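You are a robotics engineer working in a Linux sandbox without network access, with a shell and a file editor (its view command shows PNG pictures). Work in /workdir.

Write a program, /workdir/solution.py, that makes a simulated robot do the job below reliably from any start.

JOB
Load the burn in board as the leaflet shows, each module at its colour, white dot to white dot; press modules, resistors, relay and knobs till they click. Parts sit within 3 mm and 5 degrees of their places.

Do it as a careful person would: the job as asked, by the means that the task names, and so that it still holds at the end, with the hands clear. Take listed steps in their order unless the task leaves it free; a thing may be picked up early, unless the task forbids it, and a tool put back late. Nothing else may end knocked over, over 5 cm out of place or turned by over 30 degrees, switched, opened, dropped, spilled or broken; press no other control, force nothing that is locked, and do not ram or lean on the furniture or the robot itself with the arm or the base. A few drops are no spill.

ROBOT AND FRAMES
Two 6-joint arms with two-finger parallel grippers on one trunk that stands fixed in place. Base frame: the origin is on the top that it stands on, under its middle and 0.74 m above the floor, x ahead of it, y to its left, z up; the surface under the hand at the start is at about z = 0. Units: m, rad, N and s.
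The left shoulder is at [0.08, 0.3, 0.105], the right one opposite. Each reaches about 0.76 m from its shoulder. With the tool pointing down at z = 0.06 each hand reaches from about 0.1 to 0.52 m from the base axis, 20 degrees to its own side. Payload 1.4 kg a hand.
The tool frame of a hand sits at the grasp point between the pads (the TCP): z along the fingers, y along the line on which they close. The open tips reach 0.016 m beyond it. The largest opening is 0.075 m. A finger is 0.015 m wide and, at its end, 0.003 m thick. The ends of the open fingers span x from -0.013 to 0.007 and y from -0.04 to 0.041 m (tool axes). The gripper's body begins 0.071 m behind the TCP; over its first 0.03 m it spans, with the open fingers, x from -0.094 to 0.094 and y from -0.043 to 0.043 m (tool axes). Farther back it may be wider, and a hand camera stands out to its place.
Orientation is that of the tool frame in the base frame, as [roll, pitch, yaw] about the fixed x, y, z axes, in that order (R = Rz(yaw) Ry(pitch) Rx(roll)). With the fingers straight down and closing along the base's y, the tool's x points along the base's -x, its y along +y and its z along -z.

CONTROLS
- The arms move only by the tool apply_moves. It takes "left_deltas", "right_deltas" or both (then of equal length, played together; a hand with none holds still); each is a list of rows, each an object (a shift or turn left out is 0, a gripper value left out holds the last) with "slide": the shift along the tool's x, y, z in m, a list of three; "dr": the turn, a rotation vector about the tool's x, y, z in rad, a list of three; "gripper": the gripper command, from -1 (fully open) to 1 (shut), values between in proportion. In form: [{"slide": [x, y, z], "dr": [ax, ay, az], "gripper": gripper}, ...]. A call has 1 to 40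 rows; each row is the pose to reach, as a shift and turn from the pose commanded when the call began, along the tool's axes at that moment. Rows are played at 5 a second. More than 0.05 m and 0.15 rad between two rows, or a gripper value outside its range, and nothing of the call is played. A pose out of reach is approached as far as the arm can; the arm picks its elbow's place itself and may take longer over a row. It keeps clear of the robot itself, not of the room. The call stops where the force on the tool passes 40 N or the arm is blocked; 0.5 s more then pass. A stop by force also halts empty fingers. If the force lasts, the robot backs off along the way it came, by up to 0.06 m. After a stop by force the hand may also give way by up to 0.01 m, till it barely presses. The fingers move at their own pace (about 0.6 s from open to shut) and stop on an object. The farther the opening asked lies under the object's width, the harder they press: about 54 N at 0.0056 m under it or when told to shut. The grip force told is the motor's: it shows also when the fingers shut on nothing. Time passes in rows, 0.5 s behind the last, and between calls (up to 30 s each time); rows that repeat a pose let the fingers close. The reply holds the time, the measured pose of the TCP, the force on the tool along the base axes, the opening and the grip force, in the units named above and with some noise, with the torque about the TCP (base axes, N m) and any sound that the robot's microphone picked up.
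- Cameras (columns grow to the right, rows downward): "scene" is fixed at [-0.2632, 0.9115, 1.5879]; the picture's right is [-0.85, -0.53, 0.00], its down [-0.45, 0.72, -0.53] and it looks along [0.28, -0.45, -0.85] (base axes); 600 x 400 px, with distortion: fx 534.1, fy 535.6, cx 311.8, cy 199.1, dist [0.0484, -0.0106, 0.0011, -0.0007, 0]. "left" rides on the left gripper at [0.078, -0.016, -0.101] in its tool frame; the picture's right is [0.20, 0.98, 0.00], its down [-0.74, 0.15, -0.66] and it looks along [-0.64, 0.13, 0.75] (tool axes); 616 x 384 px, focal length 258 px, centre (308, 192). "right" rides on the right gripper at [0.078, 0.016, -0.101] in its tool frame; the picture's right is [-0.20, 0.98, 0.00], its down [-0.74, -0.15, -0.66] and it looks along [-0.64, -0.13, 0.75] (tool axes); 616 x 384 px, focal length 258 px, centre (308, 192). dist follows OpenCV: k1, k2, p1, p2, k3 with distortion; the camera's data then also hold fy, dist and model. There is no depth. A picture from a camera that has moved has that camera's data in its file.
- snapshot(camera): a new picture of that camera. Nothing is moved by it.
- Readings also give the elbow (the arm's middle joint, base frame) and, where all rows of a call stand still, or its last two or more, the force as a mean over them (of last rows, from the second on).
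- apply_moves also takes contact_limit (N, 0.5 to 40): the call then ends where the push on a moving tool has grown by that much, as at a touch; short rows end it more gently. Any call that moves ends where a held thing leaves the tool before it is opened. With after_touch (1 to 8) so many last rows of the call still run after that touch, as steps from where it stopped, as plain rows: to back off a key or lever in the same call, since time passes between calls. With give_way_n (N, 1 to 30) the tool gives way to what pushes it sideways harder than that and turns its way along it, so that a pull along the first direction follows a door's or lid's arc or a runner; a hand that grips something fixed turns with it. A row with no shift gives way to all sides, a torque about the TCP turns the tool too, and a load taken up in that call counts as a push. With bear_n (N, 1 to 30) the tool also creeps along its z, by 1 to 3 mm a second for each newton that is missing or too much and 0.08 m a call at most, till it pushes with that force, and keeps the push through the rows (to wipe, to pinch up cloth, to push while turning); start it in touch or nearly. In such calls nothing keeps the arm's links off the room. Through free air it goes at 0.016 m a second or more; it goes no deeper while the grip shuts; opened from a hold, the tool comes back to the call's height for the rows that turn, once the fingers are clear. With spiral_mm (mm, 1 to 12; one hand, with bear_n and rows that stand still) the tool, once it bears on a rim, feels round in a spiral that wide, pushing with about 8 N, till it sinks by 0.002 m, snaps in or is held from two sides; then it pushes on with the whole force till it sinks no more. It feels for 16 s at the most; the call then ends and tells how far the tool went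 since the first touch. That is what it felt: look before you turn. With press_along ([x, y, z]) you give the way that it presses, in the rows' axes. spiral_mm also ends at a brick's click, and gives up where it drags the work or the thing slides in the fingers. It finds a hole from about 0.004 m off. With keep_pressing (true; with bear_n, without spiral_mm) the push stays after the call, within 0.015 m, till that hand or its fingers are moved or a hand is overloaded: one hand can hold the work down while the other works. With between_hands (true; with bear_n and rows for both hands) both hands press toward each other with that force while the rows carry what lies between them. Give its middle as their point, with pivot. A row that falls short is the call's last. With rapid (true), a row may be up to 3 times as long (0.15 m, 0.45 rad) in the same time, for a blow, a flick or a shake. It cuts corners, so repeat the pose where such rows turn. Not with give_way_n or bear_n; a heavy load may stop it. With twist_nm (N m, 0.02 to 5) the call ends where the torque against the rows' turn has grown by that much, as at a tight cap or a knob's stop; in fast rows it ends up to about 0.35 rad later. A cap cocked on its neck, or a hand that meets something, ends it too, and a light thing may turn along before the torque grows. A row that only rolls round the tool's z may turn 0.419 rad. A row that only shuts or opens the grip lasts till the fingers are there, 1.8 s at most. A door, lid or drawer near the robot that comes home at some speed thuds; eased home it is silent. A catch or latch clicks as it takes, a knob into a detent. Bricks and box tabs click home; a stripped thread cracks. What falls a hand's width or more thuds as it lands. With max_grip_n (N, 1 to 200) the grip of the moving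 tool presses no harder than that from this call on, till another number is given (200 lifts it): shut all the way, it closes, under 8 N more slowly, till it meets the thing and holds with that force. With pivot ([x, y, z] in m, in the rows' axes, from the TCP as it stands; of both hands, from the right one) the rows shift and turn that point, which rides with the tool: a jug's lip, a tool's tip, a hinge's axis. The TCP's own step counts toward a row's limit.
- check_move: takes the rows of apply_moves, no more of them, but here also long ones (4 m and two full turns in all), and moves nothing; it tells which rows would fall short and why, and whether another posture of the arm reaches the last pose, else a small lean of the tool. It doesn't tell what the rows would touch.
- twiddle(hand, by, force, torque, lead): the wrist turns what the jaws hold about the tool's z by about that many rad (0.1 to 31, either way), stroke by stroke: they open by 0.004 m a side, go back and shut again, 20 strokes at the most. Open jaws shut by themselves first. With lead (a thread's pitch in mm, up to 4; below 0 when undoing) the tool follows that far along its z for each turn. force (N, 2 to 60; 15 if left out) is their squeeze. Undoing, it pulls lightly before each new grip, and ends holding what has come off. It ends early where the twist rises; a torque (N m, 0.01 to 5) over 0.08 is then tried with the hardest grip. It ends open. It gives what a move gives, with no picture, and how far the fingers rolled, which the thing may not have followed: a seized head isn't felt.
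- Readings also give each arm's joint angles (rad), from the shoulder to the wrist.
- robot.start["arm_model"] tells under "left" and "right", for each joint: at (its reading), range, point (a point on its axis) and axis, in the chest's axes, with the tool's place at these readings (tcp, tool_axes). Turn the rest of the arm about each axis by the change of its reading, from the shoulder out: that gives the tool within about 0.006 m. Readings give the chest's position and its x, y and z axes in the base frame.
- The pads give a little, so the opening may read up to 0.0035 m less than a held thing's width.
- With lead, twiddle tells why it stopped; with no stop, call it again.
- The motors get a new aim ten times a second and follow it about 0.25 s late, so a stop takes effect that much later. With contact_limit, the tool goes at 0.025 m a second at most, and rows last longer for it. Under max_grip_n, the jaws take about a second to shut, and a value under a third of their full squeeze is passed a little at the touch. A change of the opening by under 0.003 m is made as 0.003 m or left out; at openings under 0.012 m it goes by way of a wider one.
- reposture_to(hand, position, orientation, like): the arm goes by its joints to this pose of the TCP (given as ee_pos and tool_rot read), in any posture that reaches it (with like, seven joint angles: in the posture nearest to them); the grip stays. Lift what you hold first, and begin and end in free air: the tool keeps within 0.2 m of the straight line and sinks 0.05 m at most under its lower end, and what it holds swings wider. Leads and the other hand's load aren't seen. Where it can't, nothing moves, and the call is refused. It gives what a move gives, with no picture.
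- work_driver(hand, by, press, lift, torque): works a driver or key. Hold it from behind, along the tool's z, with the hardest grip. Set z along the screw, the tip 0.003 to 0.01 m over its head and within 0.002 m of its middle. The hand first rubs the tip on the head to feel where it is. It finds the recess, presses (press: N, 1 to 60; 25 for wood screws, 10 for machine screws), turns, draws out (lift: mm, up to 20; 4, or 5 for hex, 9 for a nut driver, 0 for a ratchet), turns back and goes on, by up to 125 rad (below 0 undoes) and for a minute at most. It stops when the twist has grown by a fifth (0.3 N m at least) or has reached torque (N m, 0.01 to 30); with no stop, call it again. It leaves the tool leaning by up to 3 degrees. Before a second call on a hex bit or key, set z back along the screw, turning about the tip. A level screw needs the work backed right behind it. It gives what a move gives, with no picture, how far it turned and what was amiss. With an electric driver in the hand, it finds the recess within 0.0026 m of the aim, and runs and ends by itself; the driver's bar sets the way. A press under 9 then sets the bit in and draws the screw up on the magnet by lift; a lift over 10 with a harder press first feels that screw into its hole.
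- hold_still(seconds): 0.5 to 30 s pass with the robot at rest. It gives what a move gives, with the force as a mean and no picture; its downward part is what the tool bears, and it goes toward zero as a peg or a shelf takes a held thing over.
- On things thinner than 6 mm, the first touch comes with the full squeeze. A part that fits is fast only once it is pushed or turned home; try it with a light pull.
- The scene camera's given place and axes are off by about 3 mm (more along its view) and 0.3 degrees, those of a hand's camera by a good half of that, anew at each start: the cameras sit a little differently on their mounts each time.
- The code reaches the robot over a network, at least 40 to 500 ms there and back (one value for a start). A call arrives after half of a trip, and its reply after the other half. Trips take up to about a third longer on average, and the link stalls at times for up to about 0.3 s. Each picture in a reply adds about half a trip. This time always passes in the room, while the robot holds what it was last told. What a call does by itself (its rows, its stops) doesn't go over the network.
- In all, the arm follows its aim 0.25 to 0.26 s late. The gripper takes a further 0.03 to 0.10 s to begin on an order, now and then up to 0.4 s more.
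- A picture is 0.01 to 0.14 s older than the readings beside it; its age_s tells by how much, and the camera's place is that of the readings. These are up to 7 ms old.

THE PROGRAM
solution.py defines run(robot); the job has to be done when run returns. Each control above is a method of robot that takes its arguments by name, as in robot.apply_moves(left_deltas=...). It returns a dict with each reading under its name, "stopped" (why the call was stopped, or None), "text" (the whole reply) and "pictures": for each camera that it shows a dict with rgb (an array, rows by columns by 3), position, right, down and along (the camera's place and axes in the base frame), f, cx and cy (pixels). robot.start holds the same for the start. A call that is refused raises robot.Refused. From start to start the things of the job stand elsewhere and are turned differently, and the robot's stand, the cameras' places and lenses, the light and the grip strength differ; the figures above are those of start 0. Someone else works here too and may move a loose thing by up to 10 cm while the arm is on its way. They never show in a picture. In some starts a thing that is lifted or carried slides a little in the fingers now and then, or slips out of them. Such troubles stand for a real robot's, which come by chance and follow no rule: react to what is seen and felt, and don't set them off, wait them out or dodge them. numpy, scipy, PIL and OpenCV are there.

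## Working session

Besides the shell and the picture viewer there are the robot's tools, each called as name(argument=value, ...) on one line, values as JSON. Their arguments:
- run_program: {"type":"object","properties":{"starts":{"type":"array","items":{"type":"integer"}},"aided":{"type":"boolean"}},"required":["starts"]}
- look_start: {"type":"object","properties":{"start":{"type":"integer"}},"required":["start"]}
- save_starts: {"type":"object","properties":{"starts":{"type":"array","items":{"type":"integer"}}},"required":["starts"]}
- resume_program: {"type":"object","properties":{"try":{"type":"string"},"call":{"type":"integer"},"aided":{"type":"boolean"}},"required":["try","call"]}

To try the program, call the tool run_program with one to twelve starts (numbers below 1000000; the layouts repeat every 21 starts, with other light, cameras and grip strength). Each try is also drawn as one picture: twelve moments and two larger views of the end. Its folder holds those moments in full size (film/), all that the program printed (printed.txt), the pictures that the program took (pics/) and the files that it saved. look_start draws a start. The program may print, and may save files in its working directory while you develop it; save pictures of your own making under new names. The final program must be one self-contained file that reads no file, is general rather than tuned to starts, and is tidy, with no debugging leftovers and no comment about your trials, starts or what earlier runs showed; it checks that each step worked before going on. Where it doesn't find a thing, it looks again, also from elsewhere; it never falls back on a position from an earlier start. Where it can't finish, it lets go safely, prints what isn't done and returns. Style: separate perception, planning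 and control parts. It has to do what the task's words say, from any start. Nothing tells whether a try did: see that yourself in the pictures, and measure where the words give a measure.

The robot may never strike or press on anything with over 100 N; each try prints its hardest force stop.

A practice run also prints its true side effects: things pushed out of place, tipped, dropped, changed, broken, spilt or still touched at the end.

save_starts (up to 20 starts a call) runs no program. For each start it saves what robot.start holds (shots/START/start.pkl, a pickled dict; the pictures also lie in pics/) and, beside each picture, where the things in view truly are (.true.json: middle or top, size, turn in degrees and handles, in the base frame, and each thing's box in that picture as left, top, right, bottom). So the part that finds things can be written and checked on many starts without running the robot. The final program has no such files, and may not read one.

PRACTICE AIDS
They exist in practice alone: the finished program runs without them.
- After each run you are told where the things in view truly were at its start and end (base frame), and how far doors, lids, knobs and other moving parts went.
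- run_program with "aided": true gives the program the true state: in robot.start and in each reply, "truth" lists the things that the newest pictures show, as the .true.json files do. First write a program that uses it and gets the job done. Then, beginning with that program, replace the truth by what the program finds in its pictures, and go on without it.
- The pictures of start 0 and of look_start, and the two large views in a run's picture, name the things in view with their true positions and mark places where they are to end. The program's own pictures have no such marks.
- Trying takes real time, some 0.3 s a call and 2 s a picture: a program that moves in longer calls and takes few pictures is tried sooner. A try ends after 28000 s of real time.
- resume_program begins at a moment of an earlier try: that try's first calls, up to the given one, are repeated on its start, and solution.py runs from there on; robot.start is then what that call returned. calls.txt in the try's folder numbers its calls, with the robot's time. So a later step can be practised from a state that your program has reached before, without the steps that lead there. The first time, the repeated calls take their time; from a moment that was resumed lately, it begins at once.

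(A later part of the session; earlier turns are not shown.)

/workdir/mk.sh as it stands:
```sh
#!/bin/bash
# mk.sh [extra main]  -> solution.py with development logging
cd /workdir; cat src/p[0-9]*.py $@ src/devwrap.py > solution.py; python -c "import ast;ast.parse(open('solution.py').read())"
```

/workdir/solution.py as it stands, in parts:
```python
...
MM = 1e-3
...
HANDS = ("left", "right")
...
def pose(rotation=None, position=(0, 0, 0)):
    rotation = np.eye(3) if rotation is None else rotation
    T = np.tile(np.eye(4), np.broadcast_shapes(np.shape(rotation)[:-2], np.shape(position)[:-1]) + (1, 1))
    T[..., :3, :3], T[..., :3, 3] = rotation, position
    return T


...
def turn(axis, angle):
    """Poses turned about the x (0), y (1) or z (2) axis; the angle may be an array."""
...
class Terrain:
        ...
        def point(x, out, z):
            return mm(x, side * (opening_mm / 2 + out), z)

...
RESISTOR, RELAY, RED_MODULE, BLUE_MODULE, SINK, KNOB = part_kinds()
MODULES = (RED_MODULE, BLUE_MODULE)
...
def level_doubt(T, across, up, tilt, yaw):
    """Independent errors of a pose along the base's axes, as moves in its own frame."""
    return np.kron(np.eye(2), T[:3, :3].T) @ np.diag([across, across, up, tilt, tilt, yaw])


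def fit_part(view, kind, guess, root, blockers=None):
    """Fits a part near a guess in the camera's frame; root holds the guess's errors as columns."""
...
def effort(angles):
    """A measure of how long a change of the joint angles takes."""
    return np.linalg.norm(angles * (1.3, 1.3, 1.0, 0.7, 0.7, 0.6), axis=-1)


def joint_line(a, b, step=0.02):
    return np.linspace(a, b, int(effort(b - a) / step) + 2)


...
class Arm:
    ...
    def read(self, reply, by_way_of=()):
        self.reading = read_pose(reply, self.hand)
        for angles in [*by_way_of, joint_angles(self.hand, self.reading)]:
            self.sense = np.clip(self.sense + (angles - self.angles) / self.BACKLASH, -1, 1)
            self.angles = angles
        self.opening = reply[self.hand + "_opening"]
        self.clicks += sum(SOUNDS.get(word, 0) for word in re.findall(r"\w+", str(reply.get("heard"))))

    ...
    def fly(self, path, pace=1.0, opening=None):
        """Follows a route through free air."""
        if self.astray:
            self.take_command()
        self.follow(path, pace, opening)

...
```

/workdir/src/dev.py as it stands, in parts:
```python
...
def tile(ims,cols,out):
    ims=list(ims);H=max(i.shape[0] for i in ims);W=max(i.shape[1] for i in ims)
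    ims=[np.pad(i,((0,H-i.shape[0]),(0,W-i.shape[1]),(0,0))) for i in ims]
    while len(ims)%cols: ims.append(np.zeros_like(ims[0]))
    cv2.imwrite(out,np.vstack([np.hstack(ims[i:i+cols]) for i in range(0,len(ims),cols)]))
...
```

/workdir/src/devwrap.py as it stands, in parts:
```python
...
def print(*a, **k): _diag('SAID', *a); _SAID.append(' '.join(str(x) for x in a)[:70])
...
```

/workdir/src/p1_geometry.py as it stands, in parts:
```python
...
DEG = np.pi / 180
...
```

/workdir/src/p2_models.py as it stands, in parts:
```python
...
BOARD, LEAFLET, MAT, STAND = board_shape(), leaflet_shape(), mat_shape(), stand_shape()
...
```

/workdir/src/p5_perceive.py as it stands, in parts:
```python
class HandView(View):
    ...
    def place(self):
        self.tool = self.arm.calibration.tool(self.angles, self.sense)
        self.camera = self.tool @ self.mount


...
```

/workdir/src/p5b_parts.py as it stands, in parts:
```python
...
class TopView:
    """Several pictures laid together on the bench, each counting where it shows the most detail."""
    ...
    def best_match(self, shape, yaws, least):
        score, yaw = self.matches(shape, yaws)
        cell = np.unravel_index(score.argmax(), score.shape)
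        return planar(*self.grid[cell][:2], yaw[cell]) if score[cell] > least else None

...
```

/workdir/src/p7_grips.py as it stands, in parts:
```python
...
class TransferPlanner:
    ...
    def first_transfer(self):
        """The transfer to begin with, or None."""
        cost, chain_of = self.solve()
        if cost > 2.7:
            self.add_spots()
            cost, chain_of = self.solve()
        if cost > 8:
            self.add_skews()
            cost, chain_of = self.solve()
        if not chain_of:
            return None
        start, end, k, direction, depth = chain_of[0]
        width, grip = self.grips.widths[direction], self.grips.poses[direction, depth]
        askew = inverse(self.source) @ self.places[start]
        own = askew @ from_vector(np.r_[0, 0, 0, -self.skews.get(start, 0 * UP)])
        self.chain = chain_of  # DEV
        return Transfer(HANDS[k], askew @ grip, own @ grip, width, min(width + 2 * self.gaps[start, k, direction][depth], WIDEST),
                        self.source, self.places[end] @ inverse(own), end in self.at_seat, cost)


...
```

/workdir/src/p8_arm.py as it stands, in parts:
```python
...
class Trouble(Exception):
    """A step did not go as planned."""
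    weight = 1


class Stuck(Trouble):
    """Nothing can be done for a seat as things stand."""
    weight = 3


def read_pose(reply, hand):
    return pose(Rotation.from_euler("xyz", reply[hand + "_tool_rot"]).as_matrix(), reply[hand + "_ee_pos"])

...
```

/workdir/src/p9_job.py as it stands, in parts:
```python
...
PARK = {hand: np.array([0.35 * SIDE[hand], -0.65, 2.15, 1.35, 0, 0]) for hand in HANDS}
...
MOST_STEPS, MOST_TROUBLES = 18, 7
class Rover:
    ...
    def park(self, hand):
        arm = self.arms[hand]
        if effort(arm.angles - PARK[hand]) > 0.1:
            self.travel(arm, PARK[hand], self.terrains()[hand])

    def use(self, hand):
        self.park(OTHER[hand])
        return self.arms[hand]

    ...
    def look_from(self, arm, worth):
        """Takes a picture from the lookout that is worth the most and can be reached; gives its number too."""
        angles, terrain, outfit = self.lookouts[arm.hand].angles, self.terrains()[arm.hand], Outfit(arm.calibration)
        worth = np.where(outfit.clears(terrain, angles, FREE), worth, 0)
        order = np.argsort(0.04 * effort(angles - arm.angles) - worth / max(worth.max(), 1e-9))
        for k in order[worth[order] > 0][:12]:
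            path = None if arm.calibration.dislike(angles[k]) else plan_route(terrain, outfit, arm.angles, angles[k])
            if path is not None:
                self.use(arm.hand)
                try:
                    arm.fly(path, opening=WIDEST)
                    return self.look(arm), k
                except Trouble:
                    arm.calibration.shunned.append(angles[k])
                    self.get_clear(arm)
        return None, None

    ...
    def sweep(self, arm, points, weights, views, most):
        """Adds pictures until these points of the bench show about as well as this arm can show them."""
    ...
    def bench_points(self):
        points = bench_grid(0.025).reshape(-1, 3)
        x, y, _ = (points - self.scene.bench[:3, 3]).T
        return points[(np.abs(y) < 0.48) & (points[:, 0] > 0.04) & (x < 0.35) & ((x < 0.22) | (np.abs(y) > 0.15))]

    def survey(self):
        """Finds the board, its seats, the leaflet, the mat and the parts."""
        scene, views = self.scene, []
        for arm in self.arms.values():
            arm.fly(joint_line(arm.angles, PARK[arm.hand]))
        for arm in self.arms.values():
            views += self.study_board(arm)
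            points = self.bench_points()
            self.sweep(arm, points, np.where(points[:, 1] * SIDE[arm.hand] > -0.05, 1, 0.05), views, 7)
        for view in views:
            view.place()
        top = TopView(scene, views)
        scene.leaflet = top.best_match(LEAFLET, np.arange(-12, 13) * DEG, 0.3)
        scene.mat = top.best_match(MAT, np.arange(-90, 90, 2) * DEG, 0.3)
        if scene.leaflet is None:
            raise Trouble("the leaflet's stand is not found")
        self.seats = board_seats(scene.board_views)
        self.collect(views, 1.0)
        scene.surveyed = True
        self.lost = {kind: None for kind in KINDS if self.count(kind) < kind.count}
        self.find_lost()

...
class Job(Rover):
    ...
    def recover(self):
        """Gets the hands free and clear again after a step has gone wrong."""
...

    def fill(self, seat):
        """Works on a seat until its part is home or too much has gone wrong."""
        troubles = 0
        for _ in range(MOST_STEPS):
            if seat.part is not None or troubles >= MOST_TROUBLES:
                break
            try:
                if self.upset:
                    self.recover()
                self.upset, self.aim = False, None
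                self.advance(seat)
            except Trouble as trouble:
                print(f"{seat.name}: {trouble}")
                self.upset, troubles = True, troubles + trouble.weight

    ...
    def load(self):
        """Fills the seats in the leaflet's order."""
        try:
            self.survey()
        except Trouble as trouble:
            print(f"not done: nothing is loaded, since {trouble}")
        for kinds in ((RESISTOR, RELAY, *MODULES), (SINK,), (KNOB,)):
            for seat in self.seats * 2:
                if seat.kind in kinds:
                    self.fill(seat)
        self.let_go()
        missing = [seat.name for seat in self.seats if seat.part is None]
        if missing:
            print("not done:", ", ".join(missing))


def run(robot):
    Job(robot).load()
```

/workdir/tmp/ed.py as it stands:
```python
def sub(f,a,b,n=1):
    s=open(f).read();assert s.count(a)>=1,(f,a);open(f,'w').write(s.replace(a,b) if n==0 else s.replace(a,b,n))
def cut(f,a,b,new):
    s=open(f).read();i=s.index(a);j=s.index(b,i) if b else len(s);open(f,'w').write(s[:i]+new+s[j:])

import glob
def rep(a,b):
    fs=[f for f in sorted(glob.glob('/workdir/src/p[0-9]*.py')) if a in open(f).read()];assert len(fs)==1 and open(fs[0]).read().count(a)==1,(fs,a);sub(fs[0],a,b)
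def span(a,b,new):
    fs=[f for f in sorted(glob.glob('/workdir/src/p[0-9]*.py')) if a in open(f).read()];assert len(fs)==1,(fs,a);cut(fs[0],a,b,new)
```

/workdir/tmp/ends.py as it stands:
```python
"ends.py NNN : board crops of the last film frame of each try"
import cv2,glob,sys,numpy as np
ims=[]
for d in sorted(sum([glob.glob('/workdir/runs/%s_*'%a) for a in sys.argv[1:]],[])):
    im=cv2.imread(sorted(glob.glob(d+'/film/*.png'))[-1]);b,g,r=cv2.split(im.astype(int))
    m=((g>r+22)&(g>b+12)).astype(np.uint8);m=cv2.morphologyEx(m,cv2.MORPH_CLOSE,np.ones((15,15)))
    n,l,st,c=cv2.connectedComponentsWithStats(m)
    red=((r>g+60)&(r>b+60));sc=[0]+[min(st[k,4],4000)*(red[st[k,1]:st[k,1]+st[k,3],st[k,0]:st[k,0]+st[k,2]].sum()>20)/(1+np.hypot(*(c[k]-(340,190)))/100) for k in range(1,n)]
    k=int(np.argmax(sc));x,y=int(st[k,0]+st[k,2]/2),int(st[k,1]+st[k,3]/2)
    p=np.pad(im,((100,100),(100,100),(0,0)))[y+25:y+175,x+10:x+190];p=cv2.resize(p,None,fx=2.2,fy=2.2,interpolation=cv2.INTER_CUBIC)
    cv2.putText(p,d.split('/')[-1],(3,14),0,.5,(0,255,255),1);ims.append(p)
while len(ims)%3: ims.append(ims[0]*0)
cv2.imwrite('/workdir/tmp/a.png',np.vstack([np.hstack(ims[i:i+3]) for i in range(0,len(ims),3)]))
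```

```bash
cd /workdir; PYTHONPATH=tmp python - <<'E'
from ed import *
rep('''        for view in views:
            view.place()
        top = TopView(scene, views)
        scene.leaflet = top.best_match(LEAFLET, np.arange(-12, 13) * DEG, 0.3)
        scene.mat = top.best_match(MAT, np.arange(-90, 90, 2) * DEG, 0.3)
        if scene.leaflet is None:
            raise Trouble("the leaflet's stand is not found")
        self.seats''','''        for view in views:
            view.place()
        self.find_fixtures(views)
        self.seats''')
rep('''    def survey(self):
''','''    def find_fixtures(self, views):
        """Finds the leaflet's stand and the mat, with more pictures of the bench's far part if these do not show them."""
        scene, points = self.scene, self.bench_points()
        for beyond in (0.25, 0.45, None):
            top = TopView(scene, views)
            scene.leaflet = top.best_match(LEAFLET, np.arange(-12, 13) * DEG, 0.3)
            scene.mat = top.best_match(MAT, np.arange(-90, 90, 2) * DEG, 0.3)
            if beyond is None or scene.leaflet is not None and scene.mat is not None:
                break
            for arm in self.arms.values():
                more = []
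                self.sweep(arm, points, np.where(points[:, 0] > beyond, 1, 0.01), more, 4)
                views += more
        if scene.leaflet is None:
            raise Trouble("the leaflet's stand is not found")

    def survey(self):
''')
rep('''class Stuck(Trouble):
    """Nothing can be done for a seat as things stand."""
    weight = 3
''','''class Stuck(Trouble):
    """Nothing can be done for a seat as things stand."""


# A fit or a plan that has no solution is a setback like any other.
SETBACKS = (Trouble, ValueError, IndexError, cv2.error)
''')
rep('''    """A step did not go as planned."""
    weight = 1
''','''    """A step did not go as planned."""
''')
rep('''            except Trouble as trouble:
                print(f"{seat.name}: {trouble}")
                self.upset, troubles = True, troubles + trouble.weight''','''            except SETBACKS as trouble:
                print(f"{seat.name}: {trouble}")
                self.upset, troubles = True, troubles + (3 if isinstance(trouble, Stuck) else 1)''')
rep('''                return
            except Trouble:
                self.upset = True''','''                return
            except SETBACKS:
                self.upset = True''')
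rep('''        except Trouble as trouble:
            print(f"not done: nothing is loaded, since {trouble}")''','''        except SETBACKS as trouble:
            print(f"the survey of the bench was cut short: {trouble}")
            self.upset = True''')
rep('''        missing = [seat.name for seat in self.seats if seat.part is None]
        if missing:
            print("not done:", ", ".join(missing))''','''        missing = [seat.name for seat in self.seats if seat.part is None] if self.seats else ["the whole board"]
        if missing:
            print("not done:", ", ".join(missing))''')
rep('''        self.chain = chain_of  # DEV
''','')
E
sed -n '/def survey/,/def count/p' src/p9_job.py; cat src/p[0-9]*.py | grep -n "#" | grep -v "====" ; cat src/p[0-9]*.py | grep -n -i "start \|trial\|truth\|earlier run\|debug\|open(" | head; cat src/p[0-9]*.py | awk 'length>140' | wc -l; cat src/p[0-9]*.py | wc
```

```text
    def survey(self):
        """Finds the board, its seats, the leaflet, the mat and the parts."""
        scene, views = self.scene, []
        for arm in self.arms.values():
            arm.fly(joint_line(arm.angles, PARK[arm.hand]))
        for arm in self.arms.values():
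            views += self.study_board(arm)
            points = self.bench_points()
            self.sweep(arm, points, np.where(points[:, 1] * SIDE[arm.hand] > -0.05, 1, 0.05), views, 7)
        for view in views:
            view.place()
        self.find_fixtures(views)
        self.seats = board_seats(scene.board_views)
        self.collect(views, 1.0)
        scene.surveyed = True
        self.lost = {kind: None for kind in KINDS if self.count(kind) < kind.count}
        self.find_lost()

    def count(self, kind):
27:# Geometry: rigid poses as 4 x 4 matrices
286:# Models of the things, in millimetres where they are given as plain numbers
541:# Kinematics
711:# Perception
1558:# Planning: clearance, routes and places to look from
1571:# Room to keep, in mm: beside and above the fingers' ends, then beside and above the rest of the hand.
1573:# The room that a route keeps from some distance after its start and before its end; the second will do at a pinch.
1689:# Planning: grips, and setting parts down to take them anew
1694:# Room round a hand that takes or leaves a part, as for routes, each with the gap beside the part and a price.
1964:# Control: one arm
1978:# A fit or a plan that has no solution is a setback like any other.
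2169:# Control: the job
261:            start = max((m for m in self.widened if m < margin_mm), default=0)
998:    fits = [fit_edges(blend, fingers, start, prior, reaches=(7, 5, 3, 2, 1.5, 1.5), anchor=nominal) for start in starts]
1035:        start = guess @ from_vector(root @ rng.standard_normal(9) * 0.7 * (attempt > 0))
1339:    return max(fits, key=lambda fit: fit.quality + fit.match * fit.area / area + head_start * (fit is fits[0]))
1573:# The room that a route keeps from some distance after its start and before its end; the second will do at a pinch.
3
   2752   16914  138180
```

```bash
cd /workdir; PYTHONPATH=tmp python - <<'E'
from ed import *
rep('''        scene, views = self.scene, []
        for arm in self.arms.values():
            arm.fly(joint_line(arm.angles, PARK[arm.hand]))
        for arm in self.arms.values():
            views +=''','''        scene, views = self.scene, []
        for arm in self.arms.values():
            views +=''')
rep('''    def use(self, hand):
''','''    def park_both(self):
        for hand in sorted(HANDS, key=lambda hand: -effort(self.arms[hand].angles - PARK[hand])):
            self.park(hand)

    def draw_back(self):
        """Takes both hands up and back from where they are at first, before anything is known of the bench."""
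        for arm in self.arms.values():
            arm.fly(joint_line(arm.angles, PARK[arm.hand]))

    def use(self, hand):
''')
s=open('src/p9_job.py').read()
i=s.index('    def fill(self, seat):');j=s.index('def run(robot):')
s=s[:i]+'''    def attempt(self, name, step, *arguments):
        """Takes a step, after making good what the last one left undone; gives how many troubles it counts for."""
        try:
            if self.upset:
                self.recover()
            self.upset, self.aim = False, None
            step(*arguments)
            return 0
        except SETBACKS as trouble:
            print(f"{name}: {trouble}")
            self.upset = True
            return 3 if isinstance(trouble, Stuck) else 1

    def fill(self, seat):
        """Works on a seat until its part is home or too much has gone wrong."""
        troubles = 0
        for _ in range(MOST_STEPS):
            if seat.part is None and troubles < MOST_TROUBLES:
                troubles += self.attempt(seat.name, self.advance, seat)

    def let_go(self):
        """Puts down what is still held and parks both arms."""
        for _ in range(MOST_TROUBLES):
            self.lost.clear()
            if not self.attempt("parking", self.park_both):
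                return
        print("not done: the arms are not parked")

    def load(self):
        """Surveys the bench and fills the seats in the leaflet's order; a seat left empty gets a second turn."""
        self.attempt("drawing back", self.draw_back)
        for _ in range(3):
            if not self.seats:
                self.attempt("survey", self.survey)
        for kinds in ((RESISTOR, RELAY, *MODULES), (SINK,), (KNOB,)):
            for seat in self.seats * 2:
                if seat.kind in kinds:
                    self.fill(seat)
        self.let_go()
        missing = [seat.name for seat in self.seats if seat.part is None] if self.seats else ["the whole board"]
        print("not done: " + ", ".join(missing) if missing else "the board is loaded")


'''+s[j:]
open('src/p9_job.py','w').write(s)
E
cat > fin.sh <<'E'
#!/bin/bash
cd /workdir; cat src/p[0-9]*.py > solution.py; python -c "import ast;ast.parse(open('solution.py').read())"
E
chmod +x fin.sh; ./mk.sh; python tmp/undef.py; ./fin.sh; awk 'length>140 {print FILENAME": "FNR": "$0}' src/p[0-9]*.py; cp -r src src_bak7; tail -5 solution.py
```

```text
undefined set()
unused []
write-only attributes set()
unknown attributes set()
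src/p5b_parts.py: 209:     return (pose(None, np.c_[np.tile(point[:2], (len(tops), 1)), support + tops])[:, None] @ turn(2, yaws) @ faces[:, None]).reshape(-1, 4, 4)
src/p5b_parts.py: 440:     root = level_doubt(part.pose, doubt, 3 * MM if uneven else 1.5 * MM, (0.12 if uneven else 0.012) / long ** 0.5, doubt / (40 * MM) / long)
src/p5b_parts.py: 480:     return fit_part(view, part.kind, placed @ part.pose, level_doubt(part.pose, 0.5 * MM, 3 * MM, 0.4 * MM / part.kind.half.max(), 0.01), blockers)
        print("not done: " + ", ".join(missing) if missing else "the board is loaded")


def run(robot):
    Job(robot).load()
```

```bash
cd /workdir; PYTHONPATH=tmp python - <<'E'
from ed import *
rep('''    return (pose(None, np.c_[np.tile(point[:2], (len(tops), 1)), support + tops])[:, None] @ turn(2, yaws) @ faces[:, None]).reshape(-1, 4, 4)
''','''    middles = pose(None, np.c_[np.tile(point[:2], (len(tops), 1)), support + tops])
    return (middles[:, None] @ turn(2, yaws) @ faces[:, None]).reshape(-1, 4, 4)
''')
rep('''    root = level_doubt(part.pose, doubt, 3 * MM if uneven else 1.5 * MM, (0.12 if uneven else 0.012) / long ** 0.5, doubt / (40 * MM) / long)
''','''    up, tilt = (3 * MM, 0.12) if uneven else (1.5 * MM, 0.012)
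    root = level_doubt(part.pose, doubt, up, tilt / long ** 0.5, doubt / (40 * MM) / long)
''')
rep('''    return fit_part(view, part.kind, placed @ part.pose, level_doubt(part.pose, 0.5 * MM, 3 * MM, 0.4 * MM / part.kind.half.max(), 0.01), blockers)''','''    root = level_doubt(part.pose, 0.5 * MM, 3 * MM, 0.4 * MM / part.kind.half.max(), 0.01)
    return fit_part(view, part.kind, placed @ part.pose, root, blockers)''')
E
./mk.sh; python tmp/undef.py; ./fin.sh; cp solution.py final_v1.py; md5sum solution.py
```

```text
undefined set()
unused []
write-only attributes set()
unknown attributes set()
08bccbc72d67c7b103050b6dfc814d96  solution.py
```

run_program(starts=[62,66,67,68,69,70])

```text
start 62: the program ran to its end; ended at 1770 s after 1109 calls; force stops 0; side effects: none; picture: runs/023_start62/film.png
truly, at the start (base frame, m): heat sink middle [0.389, -0.196, 0.011], turned 165.0 degrees; heat sink middle [0.316, -0.353, 0.011], turned -19.0 degrees; red hybrid module middle [0.357, 0.335, 0.015], turned -86.0 degrees; blue hybrid module middle [0.309, 0.268, 0.015], turned 174.0 degrees; blue hybrid module middle [0.419, 0.34, 0.015], turned 94.0 degrees; red hybrid module middle [0.423, 0.282, 0.015], turned -86.0 degrees; blue hybrid module middle [0.467, 0.205, 0.009], turned -147.0 degrees; red hybrid module middle [0.51, 0.319, 0.015], turned -94.0 degrees; blue hybrid module middle [0.217, 0.421, 0.009], turned 127.0 degrees; red hybrid module middle [0.361, 0.277, 0.015], turned -86.0 degrees; load resistor middle [0.155, 0.316, 0.006], turned -96.0 degrees; load resistor middle [0.574, 0.398, 0.006], turned -55.0 degrees; load resistor middle [0.477, 0.107, 0.006], turned -50.0 degrees; load resistor middle [0.59, 0.328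, 0.006], turned 166.0 degrees; push knob middle [0.206, 0.073, 0.009], turned 166.0 degrees; push knob middle [0.429, -0.268, 0.009], turned 24.0 degrees
truly, at the end (base frame, m): heat sink middle [0.362, 0.069, 0.052], turned -90.0 degrees; heat sink middle [0.294, 0.069, 0.052], turned 90.0 degrees; red hybrid module middle [0.294, 0.142, 0.033], turned -90.0 degrees; blue hybrid module middle [0.362, 0.046, 0.033], turned -90.0 degrees; blue hybrid module middle [0.294, 0.094, 0.033], turned -89.0 degrees; red hybrid module middle [0.362, -0.002, 0.033], turned -90.0 degrees; blue hybrid module middle [0.294, 0.046, 0.033], turned -90.0 degrees; red hybrid module middle [0.362, 0.094, 0.033], turned -91.0 degrees; blue hybrid module middle [0.362, 0.142, 0.033], turned -90.0 degrees; red hybrid module middle [0.294, -0.002, 0.033], turned -90.0 degrees; load resistor middle [0.418, 0.046, 0.038], turned -90.0 degrees; load resistor middle [0.418, 0.142, 0.038], turned -90.0 degrees; load resistor middle [0.418, -0.002, 0.038], turned -89.0 degrees; load resistor middle [0.418, 0.094, 0.038], turned 90.0 degrees; push knob middle [0.362, 0.178, 0.056], turned -157.0 degrees; push knob middle [0.362, -0.038, 0.056], turned -26.0 degrees
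resistor 4: the resistor has slid too far in the fingers
red module 1: the red module is not where it was
red module 1: the red module in the fingers and the board do not both show
the board is loaded

start 66: the program ran to its end; ended at 1358 s after 744 calls; force stops 0; side effects: none; picture: runs/023_start66/film.png
truly, at the start (base frame, m): heat sink middle [0.296, -0.103, 0.011], turned -3.0 degrees; heat sink middle [0.542, -0.261, 0.011], turned -153.0 degrees; red hybrid module middle [0.365, 0.373, 0.015], turned -113.0 degrees; blue hybrid module middle [0.285, 0.267, 0.015], turned -90.0 degrees; blue hybrid module middle [0.424, 0.457, 0.009], turned -88.0 degrees; red hybrid module middle [0.411, 0.267, 0.015], turned -90.0 degrees; blue hybrid module middle [0.493, 0.271, 0.015], turned 151.0 degrees; red hybrid module middle [0.548, 0.395, 0.009], turned -99.0 degrees; blue hybrid module middle [0.296, 0.341, 0.015], turned 40.0 degrees; red hybrid module middle [0.348, 0.267, 0.015], turned -90.0 degrees; load resistor middle [0.492, 0.184, 0.006], turned 157.0 degrees; load resistor middle [0.448, 0.335, 0.012], turned 40.0 degrees; load resistor middle [0.492, 0.49, 0.006], turned -8.0 degrees; push knob middle [0.356, -0.253, 0.009], turned -19.0 degrees; push knob middle [0.216, -0.201, 0.009], turned -164.0 degrees; push knob middle [0.179, 0.087, 0.009], turned 54.0 degrees
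truly, at the end (base frame, m): heat sink middle [0.362, 0.07, 0.052], turned -90.0 degrees; heat sink middle [0.293, 0.07, 0.052], turned -90.0 degrees; red hybrid module middle [0.362, 0.094, 0.033], turned -89.0 degrees; blue hybrid module middle [0.294, 0.046, 0.033], turned -90.0 degrees; blue hybrid module middle [0.362, 0.142, 0.033], turned -89.0 degrees; red hybrid module middle [0.362, -0.002, 0.033], turned -90.0 degrees; blue hybrid module middle [0.362, 0.046, 0.033], turned -90.0 degrees; red hybrid module middle [0.294, 0.142, 0.033], turned -90.0 degrees; blue hybrid module middle [0.294, 0.094, 0.033], turned -90.0 degrees; red hybrid module middle [0.294, -0.002, 0.033], turned -90.0 degrees; load resistor middle [0.418, -0.002, 0.038], turned -90.0 degrees; load resistor middle [0.418, 0.046, 0.038], turned -89.0 degrees; load resistor middle [0.418, 0.094, 0.038], turned -90.0 degrees; load resistor middle [0.418, 0.142, 0.038], turned 91.0 degrees; push knob middle [0.294, -0.038, 0.056], turned -13.0 degrees; push knob middle [0.362, -0.038, 0.056], turned 129.0 degrees
blue module 1: the blue module is not where it was
the board is loaded

start 67: the program ran to its end; ended at 1411 s after 799 calls; force stops 0; side effects: none; picture: runs/023_start67/film.png
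truly, at the start (base frame, m): heat sink middle [0.344, -0.273, 0.011], turned -1.0 degrees; heat sink middle [0.378, -0.335, 0.011], turned 0.0 degrees; red hybrid module middle [0.348, 0.175, 0.015], turned -90.0 degrees; blue hybrid module middle [0.285, 0.117, 0.015], turned -90.0 degrees; blue hybrid module middle [0.38, 0.235, 0.015], turned 177.0 degrees; red hybrid module middle [0.411, 0.117, 0.015], turned -90.0 degrees; blue hybrid module middle [0.494, 0.112, 0.015], turned 91.0 degrees; red hybrid module middle [0.537, 0.312, 0.009], turned 153.0 degrees; blue hybrid module middle [0.266, 0.178, 0.015], turned 43.0 degrees; red hybrid module middle [0.352, 0.079, 0.012], turned -62.0 degrees; load resistor middle [0.588, 0.286, 0.006], turned 177.0 degrees; load resistor middle [0.175, 0.08, 0.006], turned 114.0 degrees; load resistor middle [0.283, 0.342, 0.006], turned -22.0 degrees; load resistor middle [0.506, 0.041, 0.006], turned 172.0 degrees; push knob middle [0.616, -0.393, 0.009], turned -47.0 degrees; push knob middle [0.322, -0.503, 0.009], turned 171.0 degrees
truly, at the end (base frame, m): heat sink middle [0.362, -0.081, 0.052], turned 90.0 degrees; heat sink middle [0.294, -0.079, 0.052], turned 90.0 degrees; red hybrid module middle [0.362, -0.056, 0.033], turned -90.0 degrees; blue hybrid module middle [0.362, -0.104, 0.033], turned -90.0 degrees; blue hybrid module middle [0.362, -0.008, 0.033], turned -90.0 degrees; red hybrid module middle [0.362, -0.152, 0.033], turned -90.0 degrees; blue hybrid module middle [0.294, -0.104, 0.033], turned -90.0 degrees; red hybrid module middle [0.294, -0.008, 0.033], turned -90.0 degrees; blue hybrid module middle [0.294, -0.056, 0.033], turned -90.0 degrees; red hybrid module middle [0.294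, -0.152, 0.033], turned -91.0 degrees; load resistor middle [0.418, -0.056, 0.038], turned 90.0 degrees; load resistor middle [0.418, -0.104, 0.038], turned 89.0 degrees; load resistor middle [0.418, -0.008, 0.038], turned 90.0 degrees; load resistor middle [0.418, -0.152, 0.038], turned -91.0 degrees; push knob middle [0.362, 0.028, 0.056], turned -157.0 degrees; push knob middle [0.362, -0.188, 0.056], turned -3.0 degrees
blue module 4: the part has slipped from the left hand
knob 2: the knob in the fingers and the board do not both show
knob 3: the right arm fell short: row 2 (row 2: the arm would meet the robot's body; short by 0.006 m and 0.017 rad)
knob 3: the right arm fell short: row 3 (row 3: the arm would meet the robot's body; short by 0.003 m and 0.0 rad)
the board is loaded

start 68: the program ran to its end; ended at 1422 s after 779 calls; force stops 0; side effects: none; picture: runs/023_start68/film.png
truly, at the start (base frame, m): heat sink middle [0.313, -0.17, 0.011], turned -6.0 degrees; heat sink middle [0.343, -0.268, 0.011], turned 2.0 degrees; red hybrid module middle [0.344, 0.29, 0.015], turned -65.0 degrees; blue hybrid module middle [0.2, 0.181, 0.009], turned 55.0 degrees; blue hybrid module middle [0.411, 0.275, 0.015], turned 90.0 degrees; red hybrid module middle [0.404, 0.192, 0.015], turned -142.0 degrees; blue hybrid module middle [0.505, 0.144, 0.009], turned -8.0 degrees; red hybrid module middle [0.474, 0.275, 0.015], turned 90.0 degrees; blue hybrid module middle [0.237, 0.366, 0.012], turned -102.0 degrees; red hybrid module middle [0.348, 0.217, 0.015], turned -90.0 degrees; load resistor middle [0.618, 0.356, 0.006], turned -95.0 degrees; load resistor middle [0.43, 0.394, 0.006], turned 123.0 degrees; load resistor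 middle [0.287, 0.179, 0.01], turned -26.0 degrees; load resistor middle [0.532, 0.337, 0.006], turned 104.0 degrees; push knob middle [0.195, -0.352, 0.009], turned 26.0 degrees; push knob middle [0.26, -0.395, 0.009], turned -86.0 degrees
truly, at the end (base frame, m): heat sink middle [0.362, 0.021, 0.052], turned 90.0 degrees; heat sink middle [0.294, 0.02, 0.052], turned 90.0 degrees; red hybrid module middle [0.294, 0.092, 0.033], turned -90.0 degrees; blue hybrid module middle [0.362, -0.004, 0.033], turned -90.0 degrees; blue hybrid module middle [0.294, 0.044, 0.033], turned -90.0 degrees; red hybrid module middle [0.294, -0.052, 0.033], turned -90.0 degrees; blue hybrid module middle [0.294, -0.004, 0.033], turned -90.0 degrees; red hybrid module middle [0.362, 0.044, 0.033], turned -90.0 degrees; blue hybrid module middle [0.362, 0.092, 0.033], turned -89.0 degrees; red hybrid module middle [0.362, -0.052, 0.033], turned -90.0 degrees; load resistor middle [0.418, 0.044, 0.038], turned 90.0 degrees; load resistor middle [0.418, 0.092, 0.038], turned -90.0 degrees; load resistor middle [0.418, -0.052, 0.038], turned 90.0 degrees; load resistor middle [0.418, -0.004, 0.038], turned -89.0 degrees; push knob middle [0.362, -0.088, 0.056], turned 135.0 degrees; push knob middle [0.294, -0.088, 0.056], turned -19.0 degrees
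heat sink 1: the heat sink is not where it was
the board is loaded

start 69: the program ran to its end; ended at 1422 s after 716 calls; force stops 0; side effects: none; picture: runs/023_start69/film.png
truly, at the start (base frame, m): heat sink middle [0.114, -0.166, 0.011], turned -11.0 degrees; heat sink middle [0.564, -0.435, 0.011], turned -11.0 degrees; red hybrid module middle [0.262, 0.211, 0.015], turned -141.0 degrees; blue hybrid module middle [0.245, 0.129, 0.012], turned 86.0 degrees; blue hybrid module middle [0.414, 0.263, 0.015], turned 50.0 degrees; red hybrid module middle [0.411, 0.167, 0.015], turned -90.0 degrees; blue hybrid module middle [0.474, 0.167, 0.015], turned -90.0 degrees; red hybrid module middle [0.401, 0.351, 0.009], turned -102.0 degrees; blue hybrid module middle [0.134, 0.055, 0.009], turned -10.0 degrees; red hybrid module middle [0.348, 0.167, 0.015], turned -90.0 degrees; load resistor middle [0.204, 0.064, 0.006], turned 79.0 degrees; load resistor middle [0.555, 0.307, 0.006], turned 65.0 degrees; load resistor middle [0.476, 0.074, 0.006], turned -156.0 degrees; load resistor middle [0.535, 0.369, 0.006], turned -12.0 degrees; push knob middle [0.303, -0.371, 0.009], turned 54.0 degrees; push knob middle [0.325, -0.227, 0.009], turned -33.0 degrees
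truly, at the end (base frame, m): heat sink middle [0.361, -0.03, 0.052], turned 90.0 degrees; heat sink middle [0.293, -0.03, 0.052], turned 90.0 degrees; red hybrid module middle [0.362, -0.006, 0.033], turned -90.0 degrees; blue hybrid module middle [0.362, -0.054, 0.033], turned -90.0 degrees; blue hybrid module middle [0.362, 0.042, 0.033], turned -90.0 degrees; red hybrid module middle [0.294, -0.102, 0.033], turned -90.0 degrees; blue hybrid module middle [0.294, -0.006, 0.033], turned -90.0 degrees; red hybrid module middle [0.294, 0.042, 0.033], turned -91.0 degrees; blue hybrid module middle [0.294, -0.054, 0.033], turned -90.0 degrees; red hybrid module middle [0.362, -0.102, 0.033], turned -90.0 degrees; load resistor middle [0.418, -0.102, 0.038], turned 89.0 degrees; load resistor middle [0.418, -0.006, 0.038], turned 90.0 degrees; load resistor middle [0.418, -0.054, 0.038], turned 88.0 degrees; load resistor middle [0.418, 0.042, 0.038], turned 90.0 degrees; push knob middle [0.294, -0.138, 0.056], turned 117.0 degrees; push knob middle [0.362, -0.138, 0.056], turned -21.0 degrees
resistor 1: the resistor is not where it was
resistor 3: the left arm fell short: row 32 (row 32: the arm would meet the robot's body; short by 0.008 m and 0.017 rad)
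the board is loaded

start 70: the program ran to its end; ended at 1273 s after 662 calls; force stops 0; side effects: none; picture: runs/023_start70/film.png
truly, at the start (base frame, m): heat sink middle [0.297, -0.299, 0.011], turned 0.0 degrees; heat sink middle [0.403, -0.365, 0.011], turned -175.0 degrees; red hybrid module middle [0.248, 0.175, 0.015], turned -90.0 degrees; blue hybrid module middle [0.183, 0.086, 0.014], turned -126.0 degrees; blue hybrid module middle [0.297, 0.133, 0.015], turned -173.0 degrees; red hybrid module middle [0.261, 0.074, 0.009], turned -91.0 degrees; red hybrid module middle [0.401, 0.186, 0.015], turned 82.0 degrees; blue hybrid module middle [0.185, 0.175, 0.015], turned -90.0 degrees; red hybrid module middle [0.248, 0.117, 0.015], turned -90.0 degrees; load resistor middle [0.337, 0.33, 0.006], turned -7.0 degrees; load resistor middle [0.394, 0.049, 0.006], turned -140.0 degrees; load resistor middle [0.136, 0.145, 0.009], turned 115.0 degrees; load resistor middle [0.082, 0.044, 0.006], turned -74.0 degrees; push knob middle [0.38, -0.464, 0.009], turned 12.0 degrees; push knob middle [0.397, -0.229, 0.009], turned 56.0 degrees; push knob middle [0.306, -0.434, 0.009], turned -177.0 degrees
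truly, at the end (base frame, m): heat sink middle [0.262, -0.081, 0.052], turned 90.0 degrees; heat sink middle [0.194, -0.079, 0.052], turned -90.0 degrees; red hybrid module middle [0.262, -0.056, 0.033], turned -90.0 degrees; blue hybrid module middle [0.262, -0.104, 0.033], turned -89.0 degrees; blue hybrid module middle [0.194, -0.056, 0.033], turned -90.0 degrees; red hybrid module middle [0.194, -0.152, 0.033], turned -89.0 degrees; blue hybrid module middle [0.194, -0.104, 0.033], turned -90.0 degrees; red hybrid module middle [0.194, -0.008, 0.033], turned -90.0 degrees; blue hybrid module middle [0.262, -0.008, 0.033], turned -90.0 degrees; red hybrid module middle [0.262, -0.152, 0.033], turned -90.0 degrees; load resistor middle [0.318, -0.008, 0.038], turned -90.0 degrees; load resistor middle [0.318, -0.056, 0.038], turned 90.0 degrees; load resistor middle [0.318, -0.152, 0.038], turned -90.0 degrees; push knob middle [0.194, -0.188, 0.056], turned 20.0 degrees; push knob middle [0.262, -0.188, 0.056], turned -118.0 degrees; push knob middle [0.262, 0.028, 0.056], turned -22.0 degrees
red module 2: the red module has slid too far in the fingers
red module 2: the part has slipped from the right hand
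the board is loaded
```

```bash
cd /workdir; python tmp/ends.py 023
```

```text
(no output)
```

View /workdir/tmp/a.png

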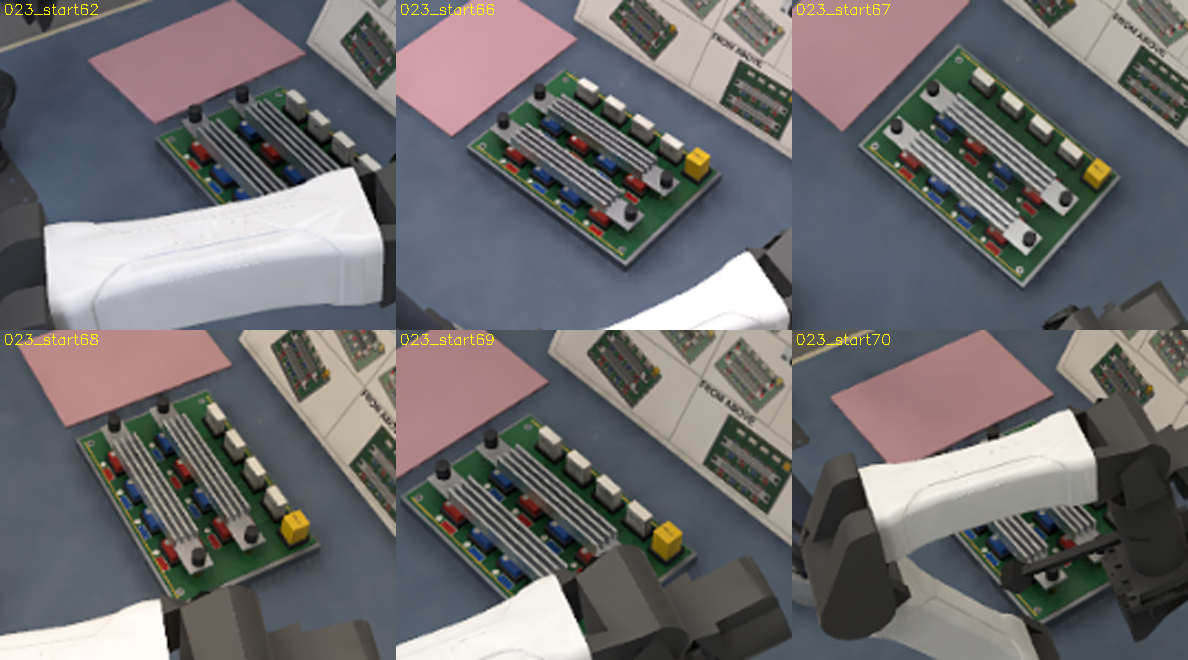

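```bash
cd /workdir; cat > tmp/lastp.py <<'E'
"lastp.py run... : the late hand pictures that show most of the back row (most yellow and white) and the last ones"
import cv2,glob,sys,os,numpy as np
rows=[]
for run in sys.argv[1:]:
    fs=sorted(glob.glob(f'/workdir/runs/{run}/pics/*_[lr]*.png'),key=lambda f:int(os.path.basename(f).split('_')[0]))[-22:]
    def sc(f):
        b,g,r=cv2.split(cv2.imread(f).astype(int));return min(((r>b+70)&(g>b+40)&(g>.6*r)).sum(),400)*((g>r+22)&(g>b+12)).sum()
    pick=sorted(sorted(fs[:-1],key=sc)[-2:])+fs[-1:];row=[]
    for f in pick:
        im=cv2.resize(cv2.rotate(cv2.imread(f),cv2.ROTATE_180),None,fx=.7,fy=.7,interpolation=cv2.INTER_AREA);im=(255*(im/255.)**.8).astype(np.uint8)
        cv2.putText(im,run+' '+os.path.basename(f),(3,14),0,.45,(0,255,255),1);row.append(im)
    rows.append(np.hstack(row))
cv2.imwrite('/workdir/tmp/a.png',np.vstack(rows))
E
python tmp/lastp.py 023_start62 023_start70
```

```text
(no output)
```

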